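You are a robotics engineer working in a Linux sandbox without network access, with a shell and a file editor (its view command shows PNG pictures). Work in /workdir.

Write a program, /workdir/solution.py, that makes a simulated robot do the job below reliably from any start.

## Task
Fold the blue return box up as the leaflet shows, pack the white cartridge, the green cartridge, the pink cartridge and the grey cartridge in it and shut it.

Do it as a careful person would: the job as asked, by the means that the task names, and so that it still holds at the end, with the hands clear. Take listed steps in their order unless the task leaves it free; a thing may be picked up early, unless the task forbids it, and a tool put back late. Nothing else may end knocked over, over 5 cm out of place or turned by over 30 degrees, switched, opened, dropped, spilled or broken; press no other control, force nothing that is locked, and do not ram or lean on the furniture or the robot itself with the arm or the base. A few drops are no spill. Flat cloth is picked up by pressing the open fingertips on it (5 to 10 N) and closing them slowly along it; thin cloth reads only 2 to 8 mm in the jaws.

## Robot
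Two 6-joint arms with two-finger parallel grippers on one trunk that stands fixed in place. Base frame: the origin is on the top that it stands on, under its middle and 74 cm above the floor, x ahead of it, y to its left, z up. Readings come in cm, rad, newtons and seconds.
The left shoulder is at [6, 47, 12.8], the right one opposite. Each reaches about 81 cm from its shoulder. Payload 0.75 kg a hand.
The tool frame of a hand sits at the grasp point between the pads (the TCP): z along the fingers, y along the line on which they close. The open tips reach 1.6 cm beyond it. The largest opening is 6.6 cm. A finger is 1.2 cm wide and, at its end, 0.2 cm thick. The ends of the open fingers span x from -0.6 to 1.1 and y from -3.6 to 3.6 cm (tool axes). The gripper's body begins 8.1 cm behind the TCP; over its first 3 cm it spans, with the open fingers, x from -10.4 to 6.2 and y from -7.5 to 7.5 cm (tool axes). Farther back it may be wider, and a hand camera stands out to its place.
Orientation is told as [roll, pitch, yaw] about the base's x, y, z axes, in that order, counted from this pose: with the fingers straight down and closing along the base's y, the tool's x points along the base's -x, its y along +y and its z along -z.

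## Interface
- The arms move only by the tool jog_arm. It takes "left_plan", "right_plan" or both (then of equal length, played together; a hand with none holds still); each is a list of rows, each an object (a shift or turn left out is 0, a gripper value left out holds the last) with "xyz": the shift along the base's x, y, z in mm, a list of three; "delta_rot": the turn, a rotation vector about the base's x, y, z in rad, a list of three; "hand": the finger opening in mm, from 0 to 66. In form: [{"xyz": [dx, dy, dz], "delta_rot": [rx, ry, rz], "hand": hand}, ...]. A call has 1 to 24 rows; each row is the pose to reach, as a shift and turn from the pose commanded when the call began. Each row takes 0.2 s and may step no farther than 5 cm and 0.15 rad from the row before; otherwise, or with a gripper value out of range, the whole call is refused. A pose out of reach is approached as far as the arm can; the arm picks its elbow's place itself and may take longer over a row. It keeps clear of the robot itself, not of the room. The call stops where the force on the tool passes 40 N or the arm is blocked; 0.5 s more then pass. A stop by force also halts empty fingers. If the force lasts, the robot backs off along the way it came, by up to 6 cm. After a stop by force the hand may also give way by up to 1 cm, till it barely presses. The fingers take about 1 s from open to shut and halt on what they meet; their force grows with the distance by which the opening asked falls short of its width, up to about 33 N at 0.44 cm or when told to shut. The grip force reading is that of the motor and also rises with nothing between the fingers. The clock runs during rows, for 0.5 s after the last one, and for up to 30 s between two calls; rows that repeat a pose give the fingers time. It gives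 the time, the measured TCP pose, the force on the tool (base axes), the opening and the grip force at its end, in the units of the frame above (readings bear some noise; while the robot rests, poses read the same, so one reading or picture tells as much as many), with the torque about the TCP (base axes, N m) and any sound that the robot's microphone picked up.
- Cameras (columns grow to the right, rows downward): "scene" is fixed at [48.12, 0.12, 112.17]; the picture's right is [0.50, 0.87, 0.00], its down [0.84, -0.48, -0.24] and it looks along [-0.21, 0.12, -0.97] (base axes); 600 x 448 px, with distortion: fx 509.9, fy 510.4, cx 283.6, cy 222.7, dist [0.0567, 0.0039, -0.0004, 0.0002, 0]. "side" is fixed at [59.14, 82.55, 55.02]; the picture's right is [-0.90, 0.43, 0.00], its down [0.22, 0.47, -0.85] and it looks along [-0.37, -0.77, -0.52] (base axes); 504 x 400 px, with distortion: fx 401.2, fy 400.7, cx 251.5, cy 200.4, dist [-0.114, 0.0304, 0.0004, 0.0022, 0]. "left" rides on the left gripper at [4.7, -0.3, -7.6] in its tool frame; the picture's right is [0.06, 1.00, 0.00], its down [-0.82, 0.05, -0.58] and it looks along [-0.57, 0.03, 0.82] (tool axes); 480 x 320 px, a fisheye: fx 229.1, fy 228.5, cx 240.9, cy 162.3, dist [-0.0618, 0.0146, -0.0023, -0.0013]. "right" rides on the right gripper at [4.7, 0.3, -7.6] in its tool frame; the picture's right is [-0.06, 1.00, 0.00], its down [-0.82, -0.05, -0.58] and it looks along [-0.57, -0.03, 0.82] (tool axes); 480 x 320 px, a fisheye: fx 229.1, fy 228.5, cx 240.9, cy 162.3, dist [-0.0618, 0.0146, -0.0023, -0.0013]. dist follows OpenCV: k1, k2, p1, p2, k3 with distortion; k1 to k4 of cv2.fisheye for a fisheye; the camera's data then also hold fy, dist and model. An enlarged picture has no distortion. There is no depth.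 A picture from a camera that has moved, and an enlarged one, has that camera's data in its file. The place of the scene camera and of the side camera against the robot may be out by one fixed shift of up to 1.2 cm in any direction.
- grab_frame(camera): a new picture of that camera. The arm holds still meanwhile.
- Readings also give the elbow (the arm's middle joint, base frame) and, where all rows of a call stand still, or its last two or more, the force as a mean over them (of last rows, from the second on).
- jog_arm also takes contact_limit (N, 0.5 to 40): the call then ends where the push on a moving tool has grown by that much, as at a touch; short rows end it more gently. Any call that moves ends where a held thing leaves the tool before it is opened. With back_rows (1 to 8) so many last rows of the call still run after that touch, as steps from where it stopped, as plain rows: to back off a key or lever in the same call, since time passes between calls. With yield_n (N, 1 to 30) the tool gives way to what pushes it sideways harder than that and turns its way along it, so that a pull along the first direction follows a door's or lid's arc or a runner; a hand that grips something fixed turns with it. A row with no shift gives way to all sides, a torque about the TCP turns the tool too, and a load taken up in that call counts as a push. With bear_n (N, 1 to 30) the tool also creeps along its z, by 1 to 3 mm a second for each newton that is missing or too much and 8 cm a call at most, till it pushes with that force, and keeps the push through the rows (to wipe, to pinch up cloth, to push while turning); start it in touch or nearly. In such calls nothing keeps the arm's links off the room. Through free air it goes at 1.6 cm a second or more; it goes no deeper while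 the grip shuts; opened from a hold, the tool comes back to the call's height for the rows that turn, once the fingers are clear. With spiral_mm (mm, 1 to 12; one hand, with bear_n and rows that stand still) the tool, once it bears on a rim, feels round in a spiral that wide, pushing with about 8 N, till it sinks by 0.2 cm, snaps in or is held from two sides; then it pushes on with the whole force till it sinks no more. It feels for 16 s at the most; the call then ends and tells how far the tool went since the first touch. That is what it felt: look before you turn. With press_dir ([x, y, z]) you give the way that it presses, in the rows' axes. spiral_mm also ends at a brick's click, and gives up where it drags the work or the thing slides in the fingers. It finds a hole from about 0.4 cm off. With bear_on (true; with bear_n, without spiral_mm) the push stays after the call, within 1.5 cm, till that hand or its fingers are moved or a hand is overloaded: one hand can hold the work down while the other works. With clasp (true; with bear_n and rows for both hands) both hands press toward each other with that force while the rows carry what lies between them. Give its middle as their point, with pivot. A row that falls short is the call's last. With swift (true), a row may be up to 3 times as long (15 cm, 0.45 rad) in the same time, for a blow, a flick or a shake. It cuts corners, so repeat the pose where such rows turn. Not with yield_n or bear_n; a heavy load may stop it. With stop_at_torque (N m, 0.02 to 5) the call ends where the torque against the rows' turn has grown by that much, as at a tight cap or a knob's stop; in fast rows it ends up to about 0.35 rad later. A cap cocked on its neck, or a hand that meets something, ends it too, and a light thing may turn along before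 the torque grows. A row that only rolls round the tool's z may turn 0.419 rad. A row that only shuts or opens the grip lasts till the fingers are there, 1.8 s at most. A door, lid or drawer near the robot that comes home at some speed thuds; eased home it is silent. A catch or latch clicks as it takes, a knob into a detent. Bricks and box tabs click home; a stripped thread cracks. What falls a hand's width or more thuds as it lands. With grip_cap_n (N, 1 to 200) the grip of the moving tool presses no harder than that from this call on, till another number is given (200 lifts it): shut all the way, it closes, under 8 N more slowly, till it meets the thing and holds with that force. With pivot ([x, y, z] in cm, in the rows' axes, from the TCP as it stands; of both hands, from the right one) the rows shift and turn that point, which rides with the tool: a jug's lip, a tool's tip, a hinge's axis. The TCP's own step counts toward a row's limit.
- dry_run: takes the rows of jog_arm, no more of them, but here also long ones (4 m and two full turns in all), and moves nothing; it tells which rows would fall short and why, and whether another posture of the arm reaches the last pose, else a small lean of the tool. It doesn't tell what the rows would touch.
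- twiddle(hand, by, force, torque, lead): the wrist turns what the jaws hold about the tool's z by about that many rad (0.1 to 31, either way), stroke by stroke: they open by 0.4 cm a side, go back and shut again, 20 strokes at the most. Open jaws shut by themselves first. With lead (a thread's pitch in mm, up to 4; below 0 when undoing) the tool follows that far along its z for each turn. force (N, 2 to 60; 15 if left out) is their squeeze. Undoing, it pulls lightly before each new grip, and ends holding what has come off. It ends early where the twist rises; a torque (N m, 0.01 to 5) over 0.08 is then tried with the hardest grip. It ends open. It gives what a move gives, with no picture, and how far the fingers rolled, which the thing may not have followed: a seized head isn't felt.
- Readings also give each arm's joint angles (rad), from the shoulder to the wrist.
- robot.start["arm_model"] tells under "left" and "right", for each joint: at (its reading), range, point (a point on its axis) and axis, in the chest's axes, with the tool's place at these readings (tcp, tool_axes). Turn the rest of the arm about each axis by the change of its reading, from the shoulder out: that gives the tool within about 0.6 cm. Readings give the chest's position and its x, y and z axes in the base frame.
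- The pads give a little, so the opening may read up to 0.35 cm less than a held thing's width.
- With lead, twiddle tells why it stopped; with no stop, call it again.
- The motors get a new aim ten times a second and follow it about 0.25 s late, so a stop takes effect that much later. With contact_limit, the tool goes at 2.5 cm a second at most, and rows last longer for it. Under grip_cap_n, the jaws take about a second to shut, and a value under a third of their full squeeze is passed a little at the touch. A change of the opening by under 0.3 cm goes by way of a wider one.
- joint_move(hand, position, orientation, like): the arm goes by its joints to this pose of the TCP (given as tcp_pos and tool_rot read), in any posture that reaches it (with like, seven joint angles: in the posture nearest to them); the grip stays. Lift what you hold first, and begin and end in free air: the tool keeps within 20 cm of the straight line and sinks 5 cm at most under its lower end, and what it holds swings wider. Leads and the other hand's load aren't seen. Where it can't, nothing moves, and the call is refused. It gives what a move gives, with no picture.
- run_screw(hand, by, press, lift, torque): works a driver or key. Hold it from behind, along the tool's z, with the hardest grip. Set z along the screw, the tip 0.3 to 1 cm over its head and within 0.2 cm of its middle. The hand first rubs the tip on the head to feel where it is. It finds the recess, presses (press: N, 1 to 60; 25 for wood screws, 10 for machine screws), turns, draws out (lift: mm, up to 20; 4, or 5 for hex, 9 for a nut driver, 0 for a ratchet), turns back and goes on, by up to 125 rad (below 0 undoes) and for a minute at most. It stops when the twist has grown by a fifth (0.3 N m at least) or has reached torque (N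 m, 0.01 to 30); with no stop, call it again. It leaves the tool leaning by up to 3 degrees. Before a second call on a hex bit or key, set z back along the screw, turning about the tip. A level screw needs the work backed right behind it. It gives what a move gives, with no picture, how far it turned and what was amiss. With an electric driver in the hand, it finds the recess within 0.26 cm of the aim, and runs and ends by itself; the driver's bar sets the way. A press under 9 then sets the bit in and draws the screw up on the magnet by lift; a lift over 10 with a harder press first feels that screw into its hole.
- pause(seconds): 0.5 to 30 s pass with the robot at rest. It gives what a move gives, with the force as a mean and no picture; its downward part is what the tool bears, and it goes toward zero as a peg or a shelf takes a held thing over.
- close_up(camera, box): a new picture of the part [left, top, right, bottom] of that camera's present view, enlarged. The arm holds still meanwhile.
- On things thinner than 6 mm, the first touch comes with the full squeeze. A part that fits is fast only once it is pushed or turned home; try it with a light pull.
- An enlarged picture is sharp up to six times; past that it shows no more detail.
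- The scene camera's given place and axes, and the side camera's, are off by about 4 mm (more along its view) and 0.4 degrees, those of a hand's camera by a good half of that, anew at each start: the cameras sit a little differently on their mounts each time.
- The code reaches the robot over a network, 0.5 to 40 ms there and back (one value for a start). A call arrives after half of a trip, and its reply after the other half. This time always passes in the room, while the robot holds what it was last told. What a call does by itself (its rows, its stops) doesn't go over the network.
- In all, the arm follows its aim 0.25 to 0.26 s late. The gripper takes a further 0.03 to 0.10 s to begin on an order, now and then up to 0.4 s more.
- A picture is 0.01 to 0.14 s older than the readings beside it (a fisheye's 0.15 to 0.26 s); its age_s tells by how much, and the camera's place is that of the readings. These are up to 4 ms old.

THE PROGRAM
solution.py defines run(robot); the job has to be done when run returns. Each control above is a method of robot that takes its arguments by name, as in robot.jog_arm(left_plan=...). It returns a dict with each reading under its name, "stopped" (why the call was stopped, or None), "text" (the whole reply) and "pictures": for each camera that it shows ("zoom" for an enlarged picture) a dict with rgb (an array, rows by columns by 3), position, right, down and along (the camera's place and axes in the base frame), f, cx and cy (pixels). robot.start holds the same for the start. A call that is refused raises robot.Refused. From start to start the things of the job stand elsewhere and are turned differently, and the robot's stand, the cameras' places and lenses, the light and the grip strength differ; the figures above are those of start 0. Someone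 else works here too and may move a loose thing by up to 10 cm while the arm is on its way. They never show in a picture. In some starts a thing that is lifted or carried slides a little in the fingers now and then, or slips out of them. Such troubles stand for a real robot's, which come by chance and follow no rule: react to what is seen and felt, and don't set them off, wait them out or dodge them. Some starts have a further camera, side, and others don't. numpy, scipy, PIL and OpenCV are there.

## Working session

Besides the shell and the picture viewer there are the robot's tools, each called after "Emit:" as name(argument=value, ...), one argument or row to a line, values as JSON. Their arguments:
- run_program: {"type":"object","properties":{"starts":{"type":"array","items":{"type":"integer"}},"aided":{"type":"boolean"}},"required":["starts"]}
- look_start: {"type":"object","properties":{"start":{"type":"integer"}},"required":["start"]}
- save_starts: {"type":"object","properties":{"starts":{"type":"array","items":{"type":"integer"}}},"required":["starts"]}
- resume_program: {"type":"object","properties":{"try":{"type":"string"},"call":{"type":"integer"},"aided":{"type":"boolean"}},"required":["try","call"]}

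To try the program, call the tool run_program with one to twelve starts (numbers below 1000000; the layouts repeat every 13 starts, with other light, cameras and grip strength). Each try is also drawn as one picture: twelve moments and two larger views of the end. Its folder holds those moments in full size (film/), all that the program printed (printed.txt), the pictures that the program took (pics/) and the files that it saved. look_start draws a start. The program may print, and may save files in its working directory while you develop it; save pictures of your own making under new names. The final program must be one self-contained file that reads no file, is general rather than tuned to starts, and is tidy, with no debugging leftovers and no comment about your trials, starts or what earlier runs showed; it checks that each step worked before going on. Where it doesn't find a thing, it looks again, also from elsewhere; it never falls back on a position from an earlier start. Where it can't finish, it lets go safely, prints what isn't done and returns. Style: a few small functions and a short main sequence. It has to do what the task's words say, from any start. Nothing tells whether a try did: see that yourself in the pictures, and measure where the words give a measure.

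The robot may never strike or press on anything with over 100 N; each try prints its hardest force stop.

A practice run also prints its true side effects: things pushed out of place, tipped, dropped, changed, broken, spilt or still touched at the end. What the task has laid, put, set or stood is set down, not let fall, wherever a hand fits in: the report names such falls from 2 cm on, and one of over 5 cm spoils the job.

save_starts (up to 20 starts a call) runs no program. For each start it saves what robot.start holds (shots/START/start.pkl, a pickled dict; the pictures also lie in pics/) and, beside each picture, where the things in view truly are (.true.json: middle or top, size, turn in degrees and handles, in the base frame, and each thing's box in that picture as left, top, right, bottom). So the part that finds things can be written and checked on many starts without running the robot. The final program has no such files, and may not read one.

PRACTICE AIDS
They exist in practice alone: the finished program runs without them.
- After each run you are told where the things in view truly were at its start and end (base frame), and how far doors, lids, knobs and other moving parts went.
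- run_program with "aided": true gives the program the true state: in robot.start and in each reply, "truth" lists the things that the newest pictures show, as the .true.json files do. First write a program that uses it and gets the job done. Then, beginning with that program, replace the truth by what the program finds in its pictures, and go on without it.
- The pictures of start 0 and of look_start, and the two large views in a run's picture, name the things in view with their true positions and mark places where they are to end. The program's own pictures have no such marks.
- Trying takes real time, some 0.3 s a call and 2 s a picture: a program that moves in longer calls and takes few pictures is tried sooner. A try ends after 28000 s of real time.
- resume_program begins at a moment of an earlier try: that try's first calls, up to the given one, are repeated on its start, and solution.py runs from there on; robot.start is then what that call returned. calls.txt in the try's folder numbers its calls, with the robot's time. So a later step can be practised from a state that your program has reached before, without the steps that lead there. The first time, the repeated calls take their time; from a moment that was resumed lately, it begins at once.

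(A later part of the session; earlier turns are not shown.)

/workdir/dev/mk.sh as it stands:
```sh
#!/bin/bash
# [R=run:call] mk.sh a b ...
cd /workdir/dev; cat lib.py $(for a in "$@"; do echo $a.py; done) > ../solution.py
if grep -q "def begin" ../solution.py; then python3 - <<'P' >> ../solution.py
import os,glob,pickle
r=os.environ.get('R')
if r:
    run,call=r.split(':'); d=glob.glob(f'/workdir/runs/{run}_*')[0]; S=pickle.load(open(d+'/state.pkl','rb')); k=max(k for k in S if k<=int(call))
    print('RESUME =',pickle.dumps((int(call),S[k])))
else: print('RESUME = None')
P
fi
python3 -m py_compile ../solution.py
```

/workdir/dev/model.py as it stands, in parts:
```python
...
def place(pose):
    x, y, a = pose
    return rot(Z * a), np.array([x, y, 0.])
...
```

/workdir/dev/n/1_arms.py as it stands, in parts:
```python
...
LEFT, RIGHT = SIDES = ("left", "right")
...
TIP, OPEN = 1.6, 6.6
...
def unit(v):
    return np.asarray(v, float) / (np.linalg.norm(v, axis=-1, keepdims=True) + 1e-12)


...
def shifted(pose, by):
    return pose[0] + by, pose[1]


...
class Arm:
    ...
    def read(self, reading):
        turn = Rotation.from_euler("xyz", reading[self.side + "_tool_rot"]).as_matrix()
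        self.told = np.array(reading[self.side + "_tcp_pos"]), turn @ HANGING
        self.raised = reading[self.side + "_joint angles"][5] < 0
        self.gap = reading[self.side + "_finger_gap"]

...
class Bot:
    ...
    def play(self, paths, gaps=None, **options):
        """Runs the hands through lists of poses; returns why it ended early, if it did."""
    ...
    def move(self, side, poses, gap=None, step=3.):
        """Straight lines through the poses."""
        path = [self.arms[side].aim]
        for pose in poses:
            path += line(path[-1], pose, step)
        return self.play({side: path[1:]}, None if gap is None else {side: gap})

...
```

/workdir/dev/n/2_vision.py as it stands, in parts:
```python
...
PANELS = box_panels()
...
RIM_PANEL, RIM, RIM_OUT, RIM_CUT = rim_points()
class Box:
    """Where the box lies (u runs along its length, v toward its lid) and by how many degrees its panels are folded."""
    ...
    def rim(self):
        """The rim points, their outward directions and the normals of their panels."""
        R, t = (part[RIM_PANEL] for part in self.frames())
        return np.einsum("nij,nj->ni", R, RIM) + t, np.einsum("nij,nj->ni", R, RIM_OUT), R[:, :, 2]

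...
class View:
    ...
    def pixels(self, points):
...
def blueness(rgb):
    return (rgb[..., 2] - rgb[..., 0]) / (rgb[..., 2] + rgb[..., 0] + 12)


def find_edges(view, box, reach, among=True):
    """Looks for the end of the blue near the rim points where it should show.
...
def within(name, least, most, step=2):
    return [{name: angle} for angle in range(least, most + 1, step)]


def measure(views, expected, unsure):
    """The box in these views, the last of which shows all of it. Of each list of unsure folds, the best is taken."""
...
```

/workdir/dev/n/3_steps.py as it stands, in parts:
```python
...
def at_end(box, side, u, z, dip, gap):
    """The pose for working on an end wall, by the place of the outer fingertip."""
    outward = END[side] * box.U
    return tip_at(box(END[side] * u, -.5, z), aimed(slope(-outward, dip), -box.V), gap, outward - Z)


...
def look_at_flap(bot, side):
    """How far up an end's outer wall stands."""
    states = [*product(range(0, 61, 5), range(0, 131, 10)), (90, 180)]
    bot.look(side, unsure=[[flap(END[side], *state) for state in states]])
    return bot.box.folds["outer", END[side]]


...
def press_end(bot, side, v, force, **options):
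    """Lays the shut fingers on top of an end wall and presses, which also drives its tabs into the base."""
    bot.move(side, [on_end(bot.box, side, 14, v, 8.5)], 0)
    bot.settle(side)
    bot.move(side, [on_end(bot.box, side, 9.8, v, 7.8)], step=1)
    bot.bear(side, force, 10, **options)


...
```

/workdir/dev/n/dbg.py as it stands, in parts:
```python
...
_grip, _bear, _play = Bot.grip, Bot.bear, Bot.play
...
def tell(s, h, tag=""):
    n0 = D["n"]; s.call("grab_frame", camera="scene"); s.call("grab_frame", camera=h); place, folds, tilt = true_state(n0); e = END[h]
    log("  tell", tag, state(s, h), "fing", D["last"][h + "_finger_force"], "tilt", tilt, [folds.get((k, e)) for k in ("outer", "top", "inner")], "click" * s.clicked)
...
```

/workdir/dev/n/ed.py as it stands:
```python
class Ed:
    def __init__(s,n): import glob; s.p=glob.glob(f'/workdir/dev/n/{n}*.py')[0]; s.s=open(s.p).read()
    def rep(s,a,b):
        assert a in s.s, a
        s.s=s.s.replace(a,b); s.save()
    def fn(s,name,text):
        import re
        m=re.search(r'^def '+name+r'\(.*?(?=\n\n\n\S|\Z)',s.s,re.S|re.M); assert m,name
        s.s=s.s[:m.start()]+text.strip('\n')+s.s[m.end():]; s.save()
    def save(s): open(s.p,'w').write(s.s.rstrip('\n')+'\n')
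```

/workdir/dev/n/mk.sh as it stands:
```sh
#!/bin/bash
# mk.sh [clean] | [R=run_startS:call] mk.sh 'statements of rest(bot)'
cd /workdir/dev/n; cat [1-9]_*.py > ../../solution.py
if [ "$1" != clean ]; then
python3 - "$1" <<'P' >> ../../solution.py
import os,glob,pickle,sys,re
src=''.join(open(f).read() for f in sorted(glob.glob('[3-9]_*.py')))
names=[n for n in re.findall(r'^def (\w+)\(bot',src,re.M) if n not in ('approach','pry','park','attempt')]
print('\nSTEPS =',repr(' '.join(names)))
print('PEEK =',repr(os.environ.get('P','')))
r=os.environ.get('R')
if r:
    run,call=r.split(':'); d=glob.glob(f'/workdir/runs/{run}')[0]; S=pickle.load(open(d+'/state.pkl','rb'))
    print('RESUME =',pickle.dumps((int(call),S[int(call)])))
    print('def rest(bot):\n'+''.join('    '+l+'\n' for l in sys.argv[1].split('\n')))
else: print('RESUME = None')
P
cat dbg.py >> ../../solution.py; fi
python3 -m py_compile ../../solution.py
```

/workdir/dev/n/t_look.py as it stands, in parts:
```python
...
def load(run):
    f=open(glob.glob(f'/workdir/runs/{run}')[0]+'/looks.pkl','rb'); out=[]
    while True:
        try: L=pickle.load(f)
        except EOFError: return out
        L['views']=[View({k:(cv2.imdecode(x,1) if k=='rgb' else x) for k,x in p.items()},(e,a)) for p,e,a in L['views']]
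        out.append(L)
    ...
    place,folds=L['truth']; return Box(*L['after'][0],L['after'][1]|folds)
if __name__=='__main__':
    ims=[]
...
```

Emit:
resume_program(
  try="080_start2",
  call=271,
  aided=true,
)

```text
start 2: the program ran to its end; ended at 428 s after 45 calls; force stops 0; side effects: filter box left front ear is still touched; filter box left back ear is still touched; picture: runs/085_start2/film.png
truly, at the start (base frame, cm): blue return box middle [22.8, -6.9, 0.2], turned 80.0 degrees; white cartridge middle [34.0, 44.6, 1.5], turned -175.0 degrees; blue return box inside top [22.4, -6.8, 0.3], turned 80.0 degrees; green cartridge middle [34.2, 37.9, 1.5], turned 179.0 degrees; pink cartridge middle [34.5, 31.2, 1.5], turned -175.0 degrees; grey cartridge middle [34.7, 24.5, 1.5], turned 179.0 degrees; blue return box left front ear middle [30.1, -21.8, 0.2], turned to -0.0 degrees (shut 90.0, open 0.0); small filter tray middle [34.4, 34.6, 0.6], turned -178.0 degrees; blue return box left inner wall middle [19.3, -27.5, 0.2], turned to 0.0 degrees (shut 90.0, open 0.0); blue return box left wall top middle [19.9, -24.1, 0.2], turned to 0.0 degrees (shut 90.0, open 0.0); blue return box right inner wall middle [26.2, 13.7, 0.2], turned to 0.0 degrees (shut 90.0, open 0.0); blue return box left outer wall middle [20.4, -20.7, 0.2], turned to 0.0 degrees (shut 90.0, open 0.0); blue return box right wall top middle [25.7, 10.4, 0.2], turned to 0.0 degrees (shut 90.0, open 0.0); blue return box right outer wall middle [25.1, 6.9, 0.2], turned to 0.0 degrees (shut 90.0, open 0.0); blue return box right back ear middle [15.5, 8.0, 0.2], turned to 0.0 degrees (shut 90.0, open 0.0); blue return box right front ear middle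 [34.5, 4.8, 0.2], turned to -0.0 degrees (shut 90.0, open 0.0)
truly, at the end (base frame, cm): blue return box middle [29.8, -3.7, 0.2], turned 88.0 degrees; white cartridge middle [34.0, 44.6, 1.5], turned -175.0 degrees; blue return box inside top [29.4, -3.7, 0.3], turned 88.0 degrees; green cartridge middle [34.2, 37.9, 1.5], turned 179.0 degrees; pink cartridge middle [34.5, 31.2, 1.5], turned -175.0 degrees; grey cartridge middle [34.8, 24.5, 1.5], turned 179.0 degrees; blue return box right inner wall middle [30.2, 6.4, 3.6], turned to 105.1 degrees (shut 90.0, open 0.0); blue return box right outer wall middle [30.2, 7.1, 3.4], turned to 89.8 degrees (shut 90.0, open 0.0); blue return box right front ear middle [34.0, 6.6, 3.3], turned to 89.6 degrees (shut 90.0, open 0.0); blue return box right wall top middle [30.2, 6.8, 6.6], turned to 74.0 degrees (shut 90.0, open 0.0); blue return box right back ear middle [26.6, 6.9, 3.2], turned to 89.6 degrees (shut 90.0, open 0.0); blue return box left front ear middle [33.2, -15.2, 3.2], turned to 73.2 degrees (shut 90.0, open 0.0); blue return box left back ear middle [25.7, -14.9, 3.1], turned to 74.7 degrees (shut 90.0, open 0.0); blue return box left outer wall middle [29.3, -17.7, 0.2], turned to 0.3 degrees (shut 90.0, open 0.0); blue return box left wall top middle [29.1, -21.2, 0.2], turned to -0.2 degrees (shut 90.0, open 0.0); blue return box left lid wing middle [21.1, -15.5, 12.9], turned to 1.3 degrees (shut 90.0, open 0.0)
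truly, parts that move: blue return box left front ear turns from 90 (shut) to 0 (open) degrees: -0 at the start, -0 to 73.3 on the way, 73.2 at the end; blue return box left inner wall turns from 90 (shut) to 0 (open) degrees: 0 at the start, 0 to 0.1 on the way, 0.1 at the end; blue return box left wall top turns from 90 (shut) to 0 (open) degrees: 0 at the start, -0.2 to 0 on the way, -0.2 at the end; blue return box right inner wall turns from 90 (shut) to 0 (open) degrees: 0 at the start, 0 to 109.8 on the way, 105.1 at the end; blue return box left outer wall turns from 90 (shut) to 0 (open) degrees: 0 at the start, 0 to 0.3 on the way, 0.3 at the end; blue return box right wall top turns from 90 (shut) to 0 (open) degrees: 0 at the start, 0 to 89.1 on the way, 74 at the end; blue return box right outer wall turns from 90 (shut) to 0 (open) degrees: 0 at the start, 0 to 90.4 on the way, 89.8 at the end; blue return box right back ear turns from 90 (shut) to 0 (open) degrees: 0 at the start, 0 to 90 on the way, 89.6 at the end
```

```bash
cd /workdir; dev/n/lg.sh 085_start2 | cut -c1-170
```

```text
274 look [29.4 -3.8 87.8] be+=85 B=91/92 L=0 T=0 fe+=85 F=90/88 i+=17/13 o+=32 t+=16/18 be-=66/73 fe-=76/73
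279 look l [29.4 -3.9 87.8] o+=32/34
289 tell (11.9, 3.6, 90, 4) l tip [9.7 -0.4 3.3] F [-7 12 1] gap 3.93 fing 0.6 tilt 0 [87.9, 83.9, 61.4]
292 tell (12, 3.4, 97, 3.8) l tip [10 -0.4 2.7] F [-7 12 1] gap 3.8 fing 0.2 tilt 0 [88.6, 87.4, 66.8]
295 tell (12.1, 3.6, 105, 3.2) l tip [10.4 -0.4 2.6] F [-5 8 1] gap 3.29 fing 0.4 tilt 0 [89.0, 89.1, 74.5]
296 ! stopped in row 4 (left hand): the held thing left the tool
298 tell (11.9, 3.6, 105, 2.3) l tip [10.9 -0.4 2.7] F [-4 9 -2] gap 2.31 fing 0.3 tilt 0 [89.9, 69.4, 109.5]
301 tell cap l tip [10.9 -0.5 2.7] F [8 -14 0] gap 1.55 fing 6.7 tilt 0 [90.4, 70.3, 109.8]
304 tell cap l tip [10.9 -0.5 2.8] F [6 -11 0] gap 1.55 fing 6.1 tilt 0 [90.4, 70.3, 109.8]
307 tell bear l tip [10.9 -0.6 2.5] F [5 -9 10] gap 1.63 fing 7.8 tilt 0 [90.4, 73.0, 107.1]
310 tell bear l tip [10.9 -0.7 2.3] F [2 -4 11] gap 1.57 fing 6.4 tilt 0 [90.4, 73.5, 106.6]
313 tell bear l tip [10.9 -0.7 2.2] F [3 -6 10] gap 1.58 fing 7.0 tilt 0 [90.4, 73.8, 106.3]
314 lag [0 -0.1 1.2] l tip [10.9 -0.8 2.3] F [2 -3 0] gap 3.97
316 tell open l tip [10.9 -0.8 2.3] F [2 -3 0] gap 3.97 fing 0.2 tilt 0 [89.8, 74.0, 105.1]
```

```bash
cd /workdir; R=085_start2:298 dev/n/mk.sh "$(cat <<'E'
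side=LEFT; arm=bot.arms[side]
bot.play({side: [arm.aim] * 6}, {side: 0}, grip_cap_n=12); tell(bot, side, "cap")
for k in range(2):
    _bear(bot, side, 18, 6); tell(bot, side, "bear")
bot.move(side, [arm.pose])
bot.play({side: [arm.aim] * 6}, {side: 4.5}, grip_cap_n=200); tell(bot, side, "open")
bot.move(side, [shifted(arm.aim, 8 * Z)])
bot.move(side, [at_end(bot.box, side, 20, 13, 50, OPEN), at_end(bot.box, side, 25, 7, 36, OPEN)], OPEN)
look_at_flap(bot, side)
press_end(bot, side, -1, 6); tell(bot, side, "press")
_bear(bot, side, 12, 6); tell(bot, side, "bear")
_bear(bot, side, 18, 6); tell(bot, side, "bear")
E
)"
```

```text
(no output)
```

Emit:
resume_program(
  try="085_start2",
  call=298,
  aided=true,
)

```text
start 2: the program ran to its end; ended at 449 s after 34 calls; force stops 0; side effects: filter box left front ear is still touched; filter box left back ear is still touched; filter box right roll is still touched; picture: runs/086_start2/film.png
truly, at the start (base frame, cm): blue return box middle [22.8, -6.9, 0.2], turned 80.0 degrees; white cartridge middle [34.0, 44.6, 1.5], turned -175.0 degrees; blue return box inside top [22.4, -6.8, 0.3], turned 80.0 degrees; green cartridge middle [34.2, 37.9, 1.5], turned 179.0 degrees; pink cartridge middle [34.5, 31.2, 1.5], turned -175.0 degrees; grey cartridge middle [34.7, 24.5, 1.5], turned 179.0 degrees; blue return box left front ear middle [30.1, -21.8, 0.2], turned to -0.0 degrees (shut 90.0, open 0.0); small filter tray middle [34.4, 34.6, 0.6], turned -178.0 degrees; blue return box left inner wall middle [19.3, -27.5, 0.2], turned to 0.0 degrees (shut 90.0, open 0.0); blue return box left wall top middle [19.9, -24.1, 0.2], turned to 0.0 degrees (shut 90.0, open 0.0); blue return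 box right inner wall middle [26.2, 13.7, 0.2], turned to 0.0 degrees (shut 90.0, open 0.0); blue return box left outer wall middle [20.4, -20.7, 0.2], turned to 0.0 degrees (shut 90.0, open 0.0); blue return box right wall top middle [25.7, 10.4, 0.2], turned to 0.0 degrees (shut 90.0, open 0.0); blue return box right outer wall middle [25.1, 6.9, 0.2], turned to 0.0 degrees (shut 90.0, open 0.0); blue return box right back ear middle [15.5, 8.0, 0.2], turned to 0.0 degrees (shut 90.0, open 0.0); blue return box right front ear middle [34.5, 4.8, 0.2], turned to -0.0 degrees (shut 90.0, open 0.0)
truly, at the end (base frame, cm): blue return box middle [30.0, -3.8, 0.2], turned 87.0 degrees; white cartridge middle [34.0, 44.6, 1.5], turned -175.0 degrees; blue return box inside top [29.6, -3.8, 0.3], turned 87.0 degrees; green cartridge middle [34.2, 37.9, 1.5], turned 179.0 degrees; pink cartridge middle [34.5, 31.2, 1.5], turned -175.0 degrees; grey cartridge middle [34.8, 24.5, 1.5], turned 179.0 degrees; blue return box right wall top middle [30.4, 6.6, 6.4], turned to 94.0 degrees (shut 90.0, open 0.0); blue return box right inner wall middle [30.4, 6.3, 3.3], turned to 86.0 degrees (shut 90.0, open 0.0); blue return box right outer wall middle [30.5, 7.0, 3.3], turned to 90.5 degrees (shut 90.0, open 0.0); blue return box right front ear middle [34.1, 6.5, 3.2], turned to 90.5 degrees (shut 90.0, open 0.0); blue return box left front ear middle [33.2, -15.3, 3.2], turned to 73.7 degrees (shut 90.0, open 0.0); blue return box left back ear middle [25.7, -14.9, 3.1], turned to 74.5 degrees (shut 90.0, open 0.0); blue return box left outer wall middle [29.3, -17.8, 0.2], turned to 0.8 degrees (shut 90.0, open 0.0); blue return box left wall top middle [29.1, -21.2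, 0.2], turned to -0.2 degrees (shut 90.0, open 0.0); blue return box left lid wing middle [21.2, -15.4, 12.9], turned to 1.3 degrees (shut 90.0, open 0.0); blue return box right lid wing middle [22.3, 8.7, 12.9], turned to 1.2 degrees (shut 90.0, open 0.0)
truly, parts that move: blue return box left front ear turns from 90 (shut) to 0 (open) degrees: -0 at the start, -0 to 78.4 on the way, 73.7 at the end; blue return box left inner wall turns from 90 (shut) to 0 (open) degrees: 0 at the start, 0 to 0.1 on the way, 0.1 at the end; blue return box left wall top turns from 90 (shut) to 0 (open) degrees: 0 at the start, -0.2 to 0 on the way, -0.2 at the end; blue return box right inner wall turns from 90 (shut) to 0 (open) degrees: 0 at the start, 0 to 109.8 on the way, 86 at the end; blue return box left outer wall turns from 90 (shut) to 0 (open) degrees: 0 at the start, 0 to 2.5 on the way, 0.8 at the end; blue return box right wall top turns from 90 (shut) to 0 (open) degrees: 0 at the start, 0 to 94 on the way, 94 at the end; blue return box right outer wall turns from 90 (shut) to 0 (open) degrees: 0 at the start, 0 to 90.5 on the way, 90.5 at the end; blue return box right back ear turns from 90 (shut) to 0 (open) degrees: 0 at the start, 0 to 90.5 on the way, 90.5 at the end
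```

```bash
cd /workdir; dev/n/lg.sh 086_start2 | cut -c1-170
```

```text
302 tell cap l tip [10.9 -0.4 2.7] F [5 -10 -2] gap 1.55 fing 9.7 tilt 0 [90.4, 70.2, 109.8]
305 tell bear l tip [10.8 -0.7 2.4] F [-1 2 15] gap 1.56 fing 9.9 tilt 0 [90.4, 74.5, 105.6]
308 tell bear l tip [10.8 -0.8 2] F [-2 7 18] gap 1.56 fing 10.6 tilt 0 [90.4, 75.0, 105.2]
312 tell open l tip [10.7 -0.9 2.9] F [-3 7 -1] gap 4.44 fing 0.0 tilt 2 [89.7, 75.1, 104.0]
314 >> look_at_flap['left'] t 430
317 look l [29.5 -4.3 87.8] err [-0 -0.3 -0.2] tilt 2 be+=85 B=91/91 L=0/-17 T=0 fe+=85 F=90/88 i+=3 o+=40 t+=2/75 be-=66/77 fe-=76/78
317 >> press_end['left', -1, 6] t 431
324 ! heard: click, click
324 bear 6 l tip [9.4 -1.2 6.6] F [-1 5 12] gap 0.01
326 tell press l tip [9.4 -1.2 6.6] F [-1 5 12] gap 0.01 fing 25.5 tilt 0 [90.4, 80.3, 99.0] click
329 tell bear l tip [9.3 -1.3 6.6] F [-4 6 15] gap 0.01 fing 25.6 tilt 0 [90.4, 83.3, 96.0] click
332 tell bear l tip [9.2 -1.3 6.5] F [-7 12 23] gap 0.01 fing 25.6 tilt 0 [90.5, 94.0, 86.0] click
```

```bash
cd /workdir; grep -h " L=" runs/080_start[234]/log.txt | grep -o "^[0-9]* \| L=[0-9]*/[-0-9]*" | tr -d '\n' | grep -o "[0-9]*  L=[0-9]*/[-0-9]*" | tr '\n' ';'; dev/n/lg.sh 080_start4 70 160 | grep look | cut -c1-120; python3 dev/n/t_look.py 080_start4 $(grep "look l" runs/080_start4/log.txt | awk '$1>90 && $1<150 {print $1}' | sed -n '2p;5p' | tr '\n' ' ')
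```

```text
91 look l [26.1 -15.6 86.2] be+=17/16
107 look l [26.2 -15.3 86.6] be+=0/2 B=63 L=0 T=0
126 look l [26.7 -15.6 84.9] fe+=22/20
142 look l [26.3 -15.2 85.9] fe+=0/0 F=79 fe-=/-4
145 look [26.3 -15.4 85.7] F=79/80
152 look r [26.3 -15.4 85.6] B=63/61
158 look [26.2 -15.1 85.9] F=90/90
```

View /workdir/view/a.png

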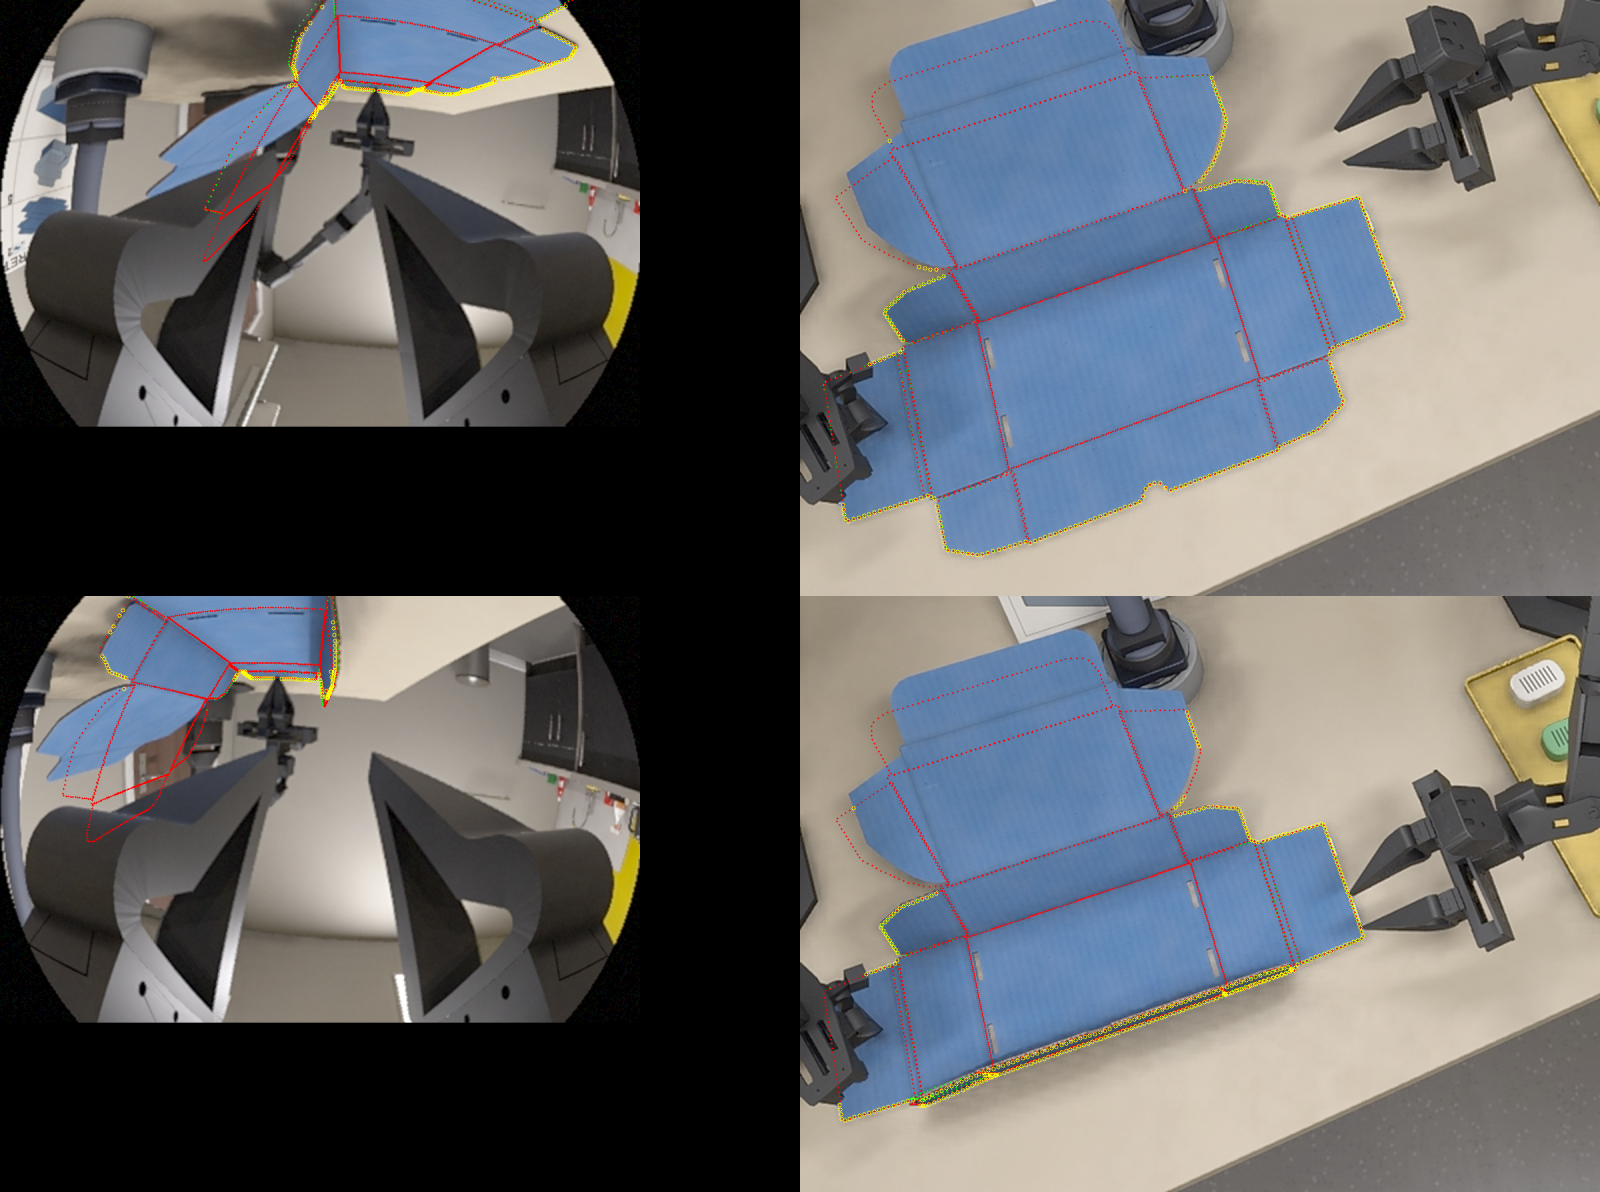

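```bash
cd /workdir; cat > /tmp/lid.py <<'P'
import sys; run=sys.argv[1]; starts=sys.argv[2:]; sys.argv=['x']
exec(open('/workdir/dev/n/t_look.py').read().split("if __name__")[0])
for s in starts:
    Ls=load(f'{run}_start{s}'); 
    k=next(i for i,L in enumerate(Ls) if 'back' in L['after'][1])
    flat=Box(*Ls[k-1]['after'][0]); pts=flat.rim()[0]; m=np.isin(RIM_PANEL,[3,4,list(PANELS).index(('wing',1))])
    L=Ls[k]; b=measure(L['views'],Box(*L['after'][0],L['after'][1]),[within('lid',-40,10),within('back',50,90)])
    print(s,flat.place.round(1),'nearest',np.linalg.norm(pts[m,:2],axis=1).min().round(1),{k:round(v) for k,v in b.folds.items()})
P
python3 /tmp/lid.py 080 1 2 3 4 5 10; python3 /tmp/lid.py 077 1 2 5 10; python3 - <<'P'
import cv2
a=cv2.imread('/workdir/start0/pics/000_side.png'); cv2.imwrite('/workdir/view/a.png',cv2.resize(a[60:330,100:480],None,fx=2.5,fy=2.5,interpolation=cv2.INTER_CUBIC))
P
```

```text
1 [ 26.4 -16.5  90.1] nearest 3.2 {('back ear', 1): 4, 'back': 68, 'lid': 0, 'tuck': 2}
2 [ 25.6 -17.   85.6] nearest 3.1 {('back ear', 1): 3, 'back': 65, 'lid': -16, 'tuck': 3}
3 [ 25.7 -16.   86.2] nearest 2.7 {('back ear', 1): 3, 'back': 64, 'lid': -19, 'tuck': 1}
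4 [ 26.1 -15.6  86.2] nearest 3.0 {('back ear', 1): 4, 'back': 63, 'lid': -29, 'tuck': 0}
5 [ 26.7 -16.8  91. ] nearest 3.6 {('back ear', 1): 4, 'back': 67, 'lid': 1, 'tuck': 1}
10 [ 28.4 -17.5  95.5] nearest 6.0 {('back ear', 1): 4, 'back': 68, 'lid': 0, 'tuck': 1}
1 [ 26.7 -16.1  90.9] nearest 3.3 {('back ear', 1): 4, 'back': 68, 'lid': 0, 'tuck': 2}
2 [ 25.9 -16.5  86. ] nearest 3.1 {('back ear', 1): 3, 'back': 65, 'lid': -17, 'tuck': 1}
5 [ 27.  -16.6  92.2] nearest 3.8 {('back ear', 1): 3, 'back': 67, 'lid': 1, 'tuck': 1}
10 [ 28.5 -17.1  97.1] nearest 6.0 {('back ear', 1): 4, 'back': 67, 'lid': 1, 'tuck': 2}
```

View /workdir/view/a.png

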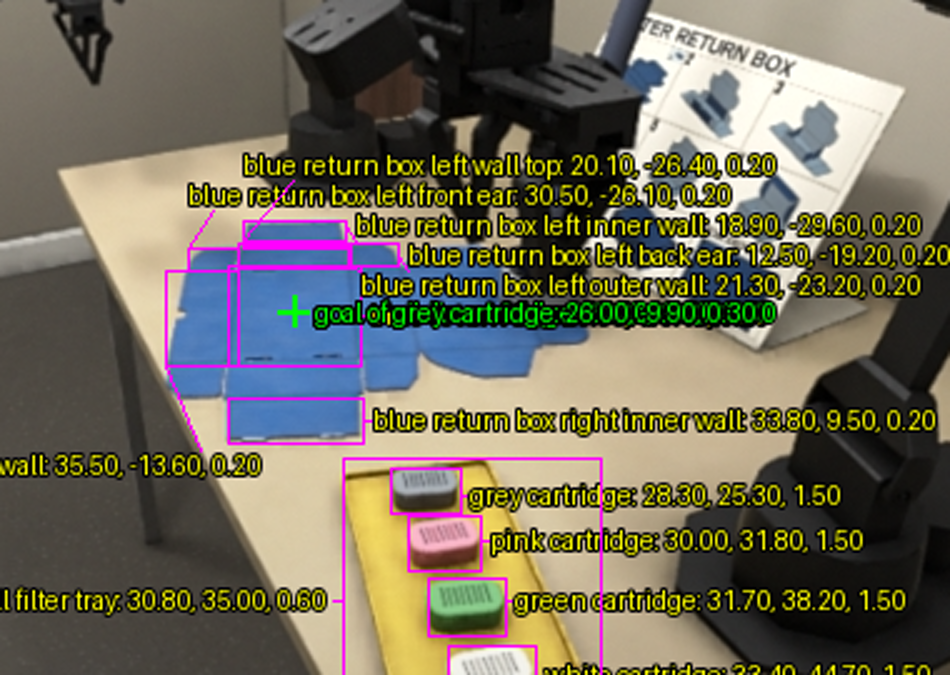

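```bash
cd /workdir; python3 dev/n/t_look.py 086_start2 317; python3 - <<'P'
import cv2
a=cv2.imread('/workdir/view/a.png'); cv2.imwrite('/workdir/view/a.png',a)
P
```

```text
(no output)
```

View /workdir/view/a.png

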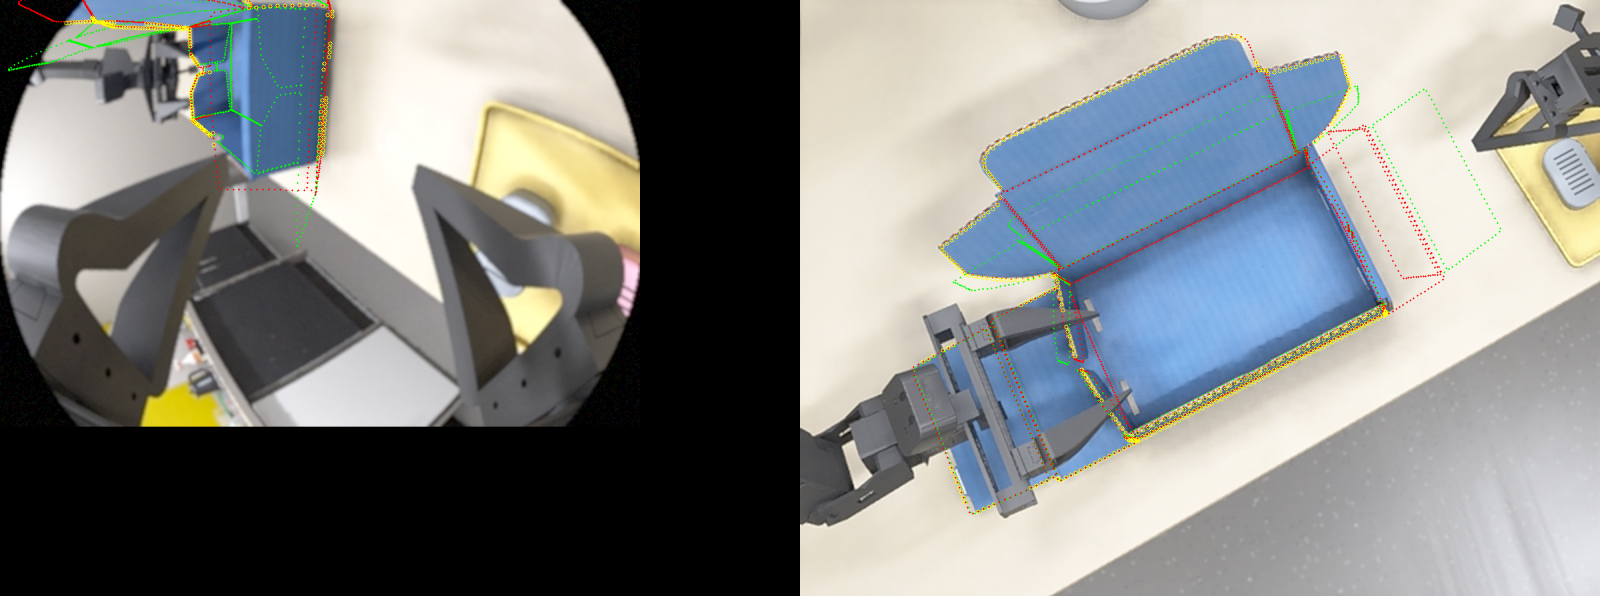

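```bash
cd /workdir/dev/n; nproc; cat > t_meas.py <<'P'
# t_meas.py RUN.. : re-measures every stored look that has unsure folds; prints those off the truth
import sys; runs=sys.argv[1:]; sys.argv=['x']
exec(open('/workdir/dev/n/t_look.py').read().split("if __name__")[0])
import multiprocessing as mp
cv2.setNumThreads(1)
def one(run):
    out=[]; n=0; lo=1e9
    for L in load(run):
        if not L['unsure'] and 'ALL' not in os.environ: continue
        b=measure(L['views'],Box(*L['before'][0],L['before'][1]),L['unsure']); place,folds=L['truth']; n+=1
        s=support(L['views'],b); lo=min(lo,s)
        names={k for c in L['unsure'] for k in c[0]}
        bad={k:(round(b.folds[k]),round(folds[k])) for k in names if k in folds and abs(b.folds[k]-folds[k])>(25 if k[0] in('top','inner') else 7)}
        old={k:(round(L['after'][1][k]),round(b.folds[k])) for k in names if k not in folds and abs(b.folds[k]-L['after'][1][k])>(25 if k[0] in('top','inner') else 7)}
        e=None if place is None else (b.place-place-L['off'])
        if bad or old or e is not None and np.any(np.abs(e)>[.7,.7,2]): out.append(f"{run} {L['n']} {L['step']} sup {s} est/true {bad} old/new {old} {'' if e is None else e.round(1)}")
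    return out+[f'{run}: {n} looks, least support {lo}']
import os
with mp.Pool(min(len(runs),os.cpu_count())) as p:
    for o in p.map(one,runs): print('\n'.join(o))
P
python3 - <<'P'
from ed import Ed
e=Ed('2_')
e.rep('''        return cv2.remap(np.float32(self.picture["rgb"]), np.float32(self.pixels(points)), None, cv2.INTER_LINEAR)
''','''        return cv2.remap(np.float32(self.picture["rgb"]), np.float32(self.pixels(points)), None, cv2.INTER_LINEAR)

    def bare(self, points):
        """Whether the bright table shows all round these points."""
        shown = cv2.remap(self.bright, np.float32(self.pixels(points[None])), None, cv2.INTER_NEAREST)[0]
        return (shown > 0) & (unit(points - self.eye) @ self.axes[:, 2] > .4)

    @cached_property
    def bright(self):
        rgb = np.float32(self.picture["rgb"])
        bright = (blueness(rgb) < .1) & (rgb[..., 0] > .7 * np.percentile(rgb[..., 0], 90))
        return cv2.erode(np.uint8(bright), np.ones((13, 13)))
''')
e.fn('support','''
def support(views, box):
    """How many separate bits of the views' edges this box accounts for, less those of its rim that lie on bare table."""
    def bits(view, points):
        return len(np.unique(np.round(unit(points - view.eye) * np.linalg.norm(view.eye - box.origin) / .7), axis=0))
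    rim = box.rim()[0]
    return sum(bits(view, rim[find_edges(view, box, .25)[0]]) - bits(view, rim[view.bare(rim)]) / 2 for view in views)
''')
e=Ed('1_')
e.rep('from itertools','from functools import cached_property\nfrom itertools')
P
time OMP_NUM_THREADS=1 python3 t_meas.py 080_start1 080_start2 080_start3 080_start4 080_start5 080_start10 086_start2 2>&1 | cut -c1-220
```

```text
2
080_start1 197 look_at_flap['left'] sup 232.0 est/true {('inner', 1): (90, 14), ('top', 1): (90, 21)} old/new {} [0.1 0.  0.5]
080_start1: 23 looks, least support 136.0
080_start2: 13 looks, least support 212.0
080_start3 387 look_at_flap['left'] sup 230.0 est/true {('inner', 1): (22, 70), ('outer', 1): (44, 51)} old/new {} [-0.5 -0.6  0.4]
080_start3: 14 looks, least support 190.0
080_start4 371 look_at_flap['left'] sup 282.0 est/true {('inner', 1): (45, 71)} old/new {} [-0.1 -0.3  0.8]
080_start4: 13 looks, least support 218.0
080_start5 201 look_at_flap['left'] sup 222.0 est/true {('inner', 1): (88, 9), ('top', 1): (88, 45)} old/new {} [-0.3  0.   0.6]
080_start5: 18 looks, least support 136.0
080_start10 220 look_at_flap['left'] sup 246.0 est/true {('inner', 1): (90, 12), ('top', 1): (90, 22)} old/new {} [0.1 0.1 0.3]
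080_start10: 23 looks, least support 135.0
086_start2 317 look_at_flap['left'] sup 295.0 est/true {} old/new {('inner', 1): (3, 90), ('outer', 1): (40, 86)} [-0.  -0.3 -0.1]
086_start2: 1 looks, least support 295.0
real	2m19.419s
user	4m18.083s
sys	0m1.868s
```

```bash
cd /workdir; grep -h "^197 .*look l" runs/080_start1/log.txt; grep -h "^201 .*look l" runs/080_start5/log.txt;  python3 dev/n/t_look.py 080_start1 197
```

```text
197    look l [ 27.6 -17.2  91.5] err [0.1 0.  0.5] be+=63/95 B=68/61 L=0 T=0 fe+=77/108 F=90/91 i+=90/14 o+=90/91 t+=90/21 fe-=/-6
201    look l [ 27.7 -17.7  92.6] err [-0.3  0.   0.6] be+=66/103 B=68/61 L=0 T=0 fe+=77/110 F=90/91 i+=88/9 o+=90/91 t+=88/45 fe-=/-6
```

View /workdir/view/a.png

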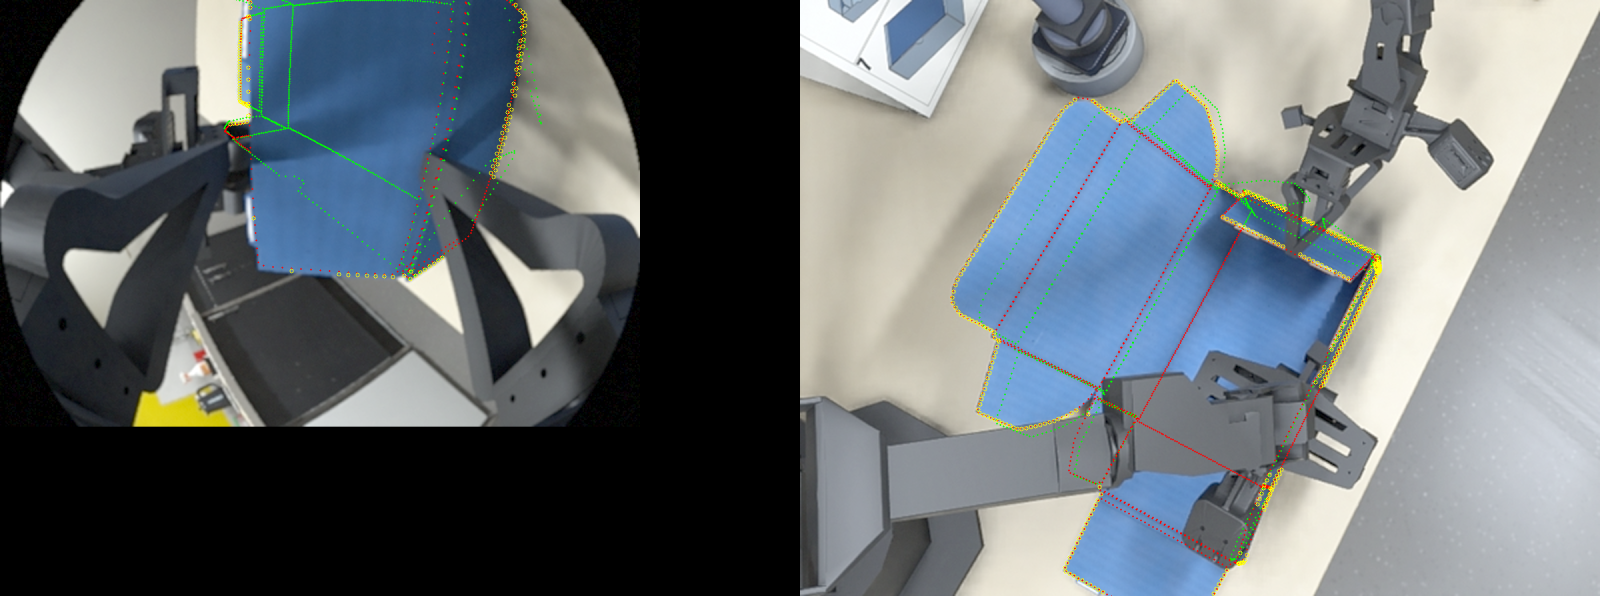

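```bash
cd /workdir; for s in 1 5 10; do dev/n/lg.sh 080_start$s | grep -B3 -A4 "passed its limit" | cut -c1-140; echo; done; for s in 1 10; do dev/n/lg.sh 080_start$s | awk '/>> pack/{f=1} f' | grep -v "survey\|put_in\|release\|drag" | cut -c1-140;  echo; done | head -90
```

```text
173 bear 2 l tip [23.1 -0.2 3.1] F [2 1 9] gap 6.58
180 look l [27 -16.2 89.9] i+=11/11
180 >> lift_end['left'] t 252
194 ! stopped in row 24 (left hand): the force on the tool passed its limit at 40 N (the readings are from after the stop)
194 lag [-17.7 -0.6 0.6] l tip [7.4 -1.1 10.2] F [2 1 4] gap 6.62
194 >> look_at_flap['left'] t 269
197 look l [27.6 -17.2 91.5] be+=63/95 B=68/61 fe+=77/108 i+=90/14 o+=90/91 t+=90/21
199 >> drag['right', '.'] t 279

178 bear 2 l tip [23.1 0.2 3.1] F [2 -2 6] gap 6.51
185 look l [27.3 -16.7 90.8] i+=14/12
185 >> lift_end['left'] t 256
198 ! stopped in row 24 (left hand): the force on the tool passed its limit at 40 N (the readings are from after the stop)
198 lag [-17.6 -0.6 0.3] l tip [7.5 -1.1 10] F [4 -4 5] gap 6.55
198 >> look_at_flap['left'] t 273
201 look l [27.7 -17.7 92.6] err [-0.3 0 0.6] be+=66/103 B=68/61 fe+=77/110 i+=88/9 o+=90/91 t+=88/45
203 >> drag['right', '.'] t 282

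197 bear 2 l tip [23.2 -0.2 3.1] F [0 1 8] gap 6.54
204 look l [29.1 -16.9 94.9] i+=10/9
204 >> lift_end['left'] t 274
217 ! stopped in row 24 (left hand): the force on the tool passed its limit at 40 N (the readings are from after the stop)
217 lag [-17.8 -0.5 0.6] l tip [7.3 -1 10.3] F [2 -0 3] gap 6.6
217 >> look_at_flap['left'] t 291
220 look l [29.7 -18 96.3] be+=66/95 B=68/61 fe+=71/107 i+=90/12 o+=88/91 t+=90/22
222 >> drag['right', '.'] t 300

507 >> pack[] t 734
508 look [26.7 3.4 90.9] err [-0.5 -0 -0.1] be-=90 fe-=90 o-=90
511 look [27.3 -0.6 142.8] i-=90/92
513 grip 3 l tip [10.8 0.2 2.6] F [-2 6 -3] gap 3.02
516 look [27.1 -0.8 143.4] T=0/-0 be-=90/90 o-=90/90 t-=90/87
519 >> pick[[11.1, 25.2]] t 747
528 grip 0.0 l tip [28.4 -11.5 1.3] F [2 -6 11] gap 3.4
531 lag [-0.1 -0 -1.2] l tip [-4.8 3.3 8.6] F [-13 23 -5] gap 3.4
535 lag [0.3 -0.2 -1.2] l tip [-4.3 3.1 3.1] F [2 -3 4] gap 3.4
541 bear 2 l tip [-4.8 3.2 1.4] F [1 -1 6] gap 3.4
542 grip 4.4 l tip [-4.8 3.2 1.4] F [-4 6 -1] gap 4.4
547 >> pick[[17.6, 27.0]] t 785
555 grip 0.0 l tip [24.2 -16.5 1.1] F [2 0 6] gap 3.38
558 lag [0.2 -0.1 -1.1] l tip [1.9 3.2 8.7] F [-8 16 -1] gap 3.38
568 bear 2 l tip [1.9 3.1 1.1] F [1 -4 8] gap 3.38
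569 grip 4.4 l tip [1.9 3.1 1.1] F [1 -1 0] gap 4.38
574 >> pick[[24.1, 28.9]] t 822
580 grip 0.0 l tip [19.9 -21.6 0.9] F [0 0 7] gap 3.28
583 lag [0 -0.1 -1.1] l tip [-1.7 -2.2 8.7] F [-10 16 -2] gap 3.28
593 bear 2 l tip [-1.4 -2.1 1.3] F [3 -2 5] gap 3.28
594 grip 4.4 l tip [-1.4 -2.1 1.3] F [0 0 1] gap 4.43
599 >> pick[[30.5, 30.7]] t 856
616 grip 0.0 l tip [15.1 -26.3 1.3] F [3 -2 8] gap 3.39
627 bear 2 l tip [4.8 -2.1 1.4] F [3 -3 4] gap 3.39
628 grip 4.4 l tip [4.9 -2.1 1.4] F [1 -2 0] gap 4.39
633 >> shut[] t 898
633 >> hold_front['left', -1] t 898
644 grip 0.0 l tip [3 -6.7 3] F [-3 7 2] gap 0.2
648 look [29 -1.5 93.8] err [-0.4 -0.1 -0.2]
649 bear 14 l tip [2.7 -7.3 3.1] F [-4 6 17] gap 0.2
649 >> fold_wing['right'] t 920
649 >> pinch_wing['right'] t 920
650 look [29.1 -1.6 93] err [-0.4 -0.1 0] B=94/91 L=-3
652 look [29.1 -1.6 92.9] err [-0.5 -0.1 -0.1]
658 look r [29.7 -1.6 92.7] 
662 grip 0.0 r tip [-7.3 6 16.7] F [5 3 0] gap 0.51
662 >> leave_wing['right'] t 942
666 look r [29.9 -1.6 92.5] w-=94/94
669 grip 4.0 l tip [3.2 -6.4 3.7] F [-3 4 -5] gap 3.99
670 >> hold_front['right'] t 955
672 look [29.6 -0.9 90.7] 
683 grip 0.0 r tip [-2.5 -6.7 3] F [12 14 -0] gap 0.18
687 look [28.3 -3.7 89.1] 
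688 bear 14 r tip [-2.5 -6.6 3] F [3 4 19] gap 0.19
688 >> pinch_wing['left'] t 977
689 look [28.4 -3.7 89.3] B=90/91 L=1
706 grip 0.0 l tip [7.3 6.4 16.6] F [-1 2 -1] gap 0.55
708 grip 4.0 r tip [-2.6 -6.7 3.2] F [3 3 1] gap 3.97
709 >> tuck_in[] t 1009
726 lag [-0.2 1 -0.4] l tip [7.1 -1.9 9.1] F [-13 5 9] gap 0.55
728 >> leave_lid[] t 1045
730 look [27.2 -3.3 85.7] L=74/76 T=100/101 w+=170/172
738 >> press_end['right', -3.5, 7] t 1053
742 bear 7 r tip [-9.4 -3.8 6.7] F [-2 -3 10] gap 0.01
750 look lr [27.2 -3.4 85.2] L=76 w+=92/103
750 >> press_lid[] t 1069
761 bear 8 r tip [0.1 -4.2 6.5] F [2 -1 12] gap 0.01
767 look rl [27.2 -3.3 85.3] L=89 T=90

467 >> pack[] t 662
468 look [27 3.3 89] be-=90 fe-=90 o-=90 t-=90
471 look [27.2 -1.2 143.7] i-=90/90
473 grip 3 l tip [10.6 -0.6 2.6] F [2 -2 -2] gap 3.07
476 look [27.1 -1.2 144] err [-0.2 -0 1] T=0/-0 be-=90/90 o-=90/90 t-=90/89
477 >> pick[[21.3, 25.2]] t 675
486 grip 0.0 l tip [20.4 -18 1.1] F [0 -0 6] gap 3.4
488 lag [0 0 -1.1] l tip [-4.6 3.3 8.7] F [-14 24 -5] gap 3.4
491 look l [27.2 -1.2 143.8] fe-=90/90
492 lag [0.2 -0.1 -1.1] l tip [-4.4 3.2 3.2] F [3 -5 5] gap 3.4
498 bear 2 l tip [-4.7 3.2 1.2] F [2 -6 5] gap 3.4
499 grip 4.4 l tip [-4.6 3.1 1.1] F [1 -3 5] gap 4.39
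502 look [27.1 -1.2 144] err [-0.2 -0.1 1]
504 >> pick[[25.7, 30.2]] t 710
511 grip 0.0 l tip [19.8 -24.6 0.7] F [-0 1 7] gap 3.28
513 lag [-0.1 -0.1 -1.1] l tip [1.7 3.2 8.7] F [-8 17 -3] gap 3.28
517 lag [0.2 -0.2 -1.1] l tip [1.9 3.1 3.3] F [2 -3 5] gap 3.28
521 bear 2 l tip [1.7 3.3 1.5] F [2 -4 6] gap 3.28
522 grip 4.4 l tip [1.8 3.3 1.4] F [1 -4 4] gap 4.4
527 >> pick[[30.1, 35.3]] t 740
536 grip 0.0 l tip [19 -31.2 1.1] F [6 -4 10] gap 3.37
546 bear 2 l tip [-1.8 -2.2 1.9] F [2 -4 5] gap 3.37
547 grip 4.4 l tip [-1.7 -2.2 1.8] F [2 -3 4] gap 4.41
550 look [27 -1.3 144.2] err [-0.3 -0.2 0.2]
552 >> pick[[34.6, 40.3]] t 773
558 grip 0.0 l tip [18 -38.1 0.8] F [-0 1 7] gap 3.31
563 look l [27 -1.2 144.2] err [-0.3 -0.1 0.2]
570 bear 2 l tip [4.7 -2.2 1.8] F [2 -2 4] gap 3.29
571 grip 4.4 l tip [4.7 -2.2 1.6] F [1 -3 5] gap 4.37
574 look [26.9 -1.3 144.2] err [-0.3 -0.2 0.2]
576 >> shut[] t 805
```

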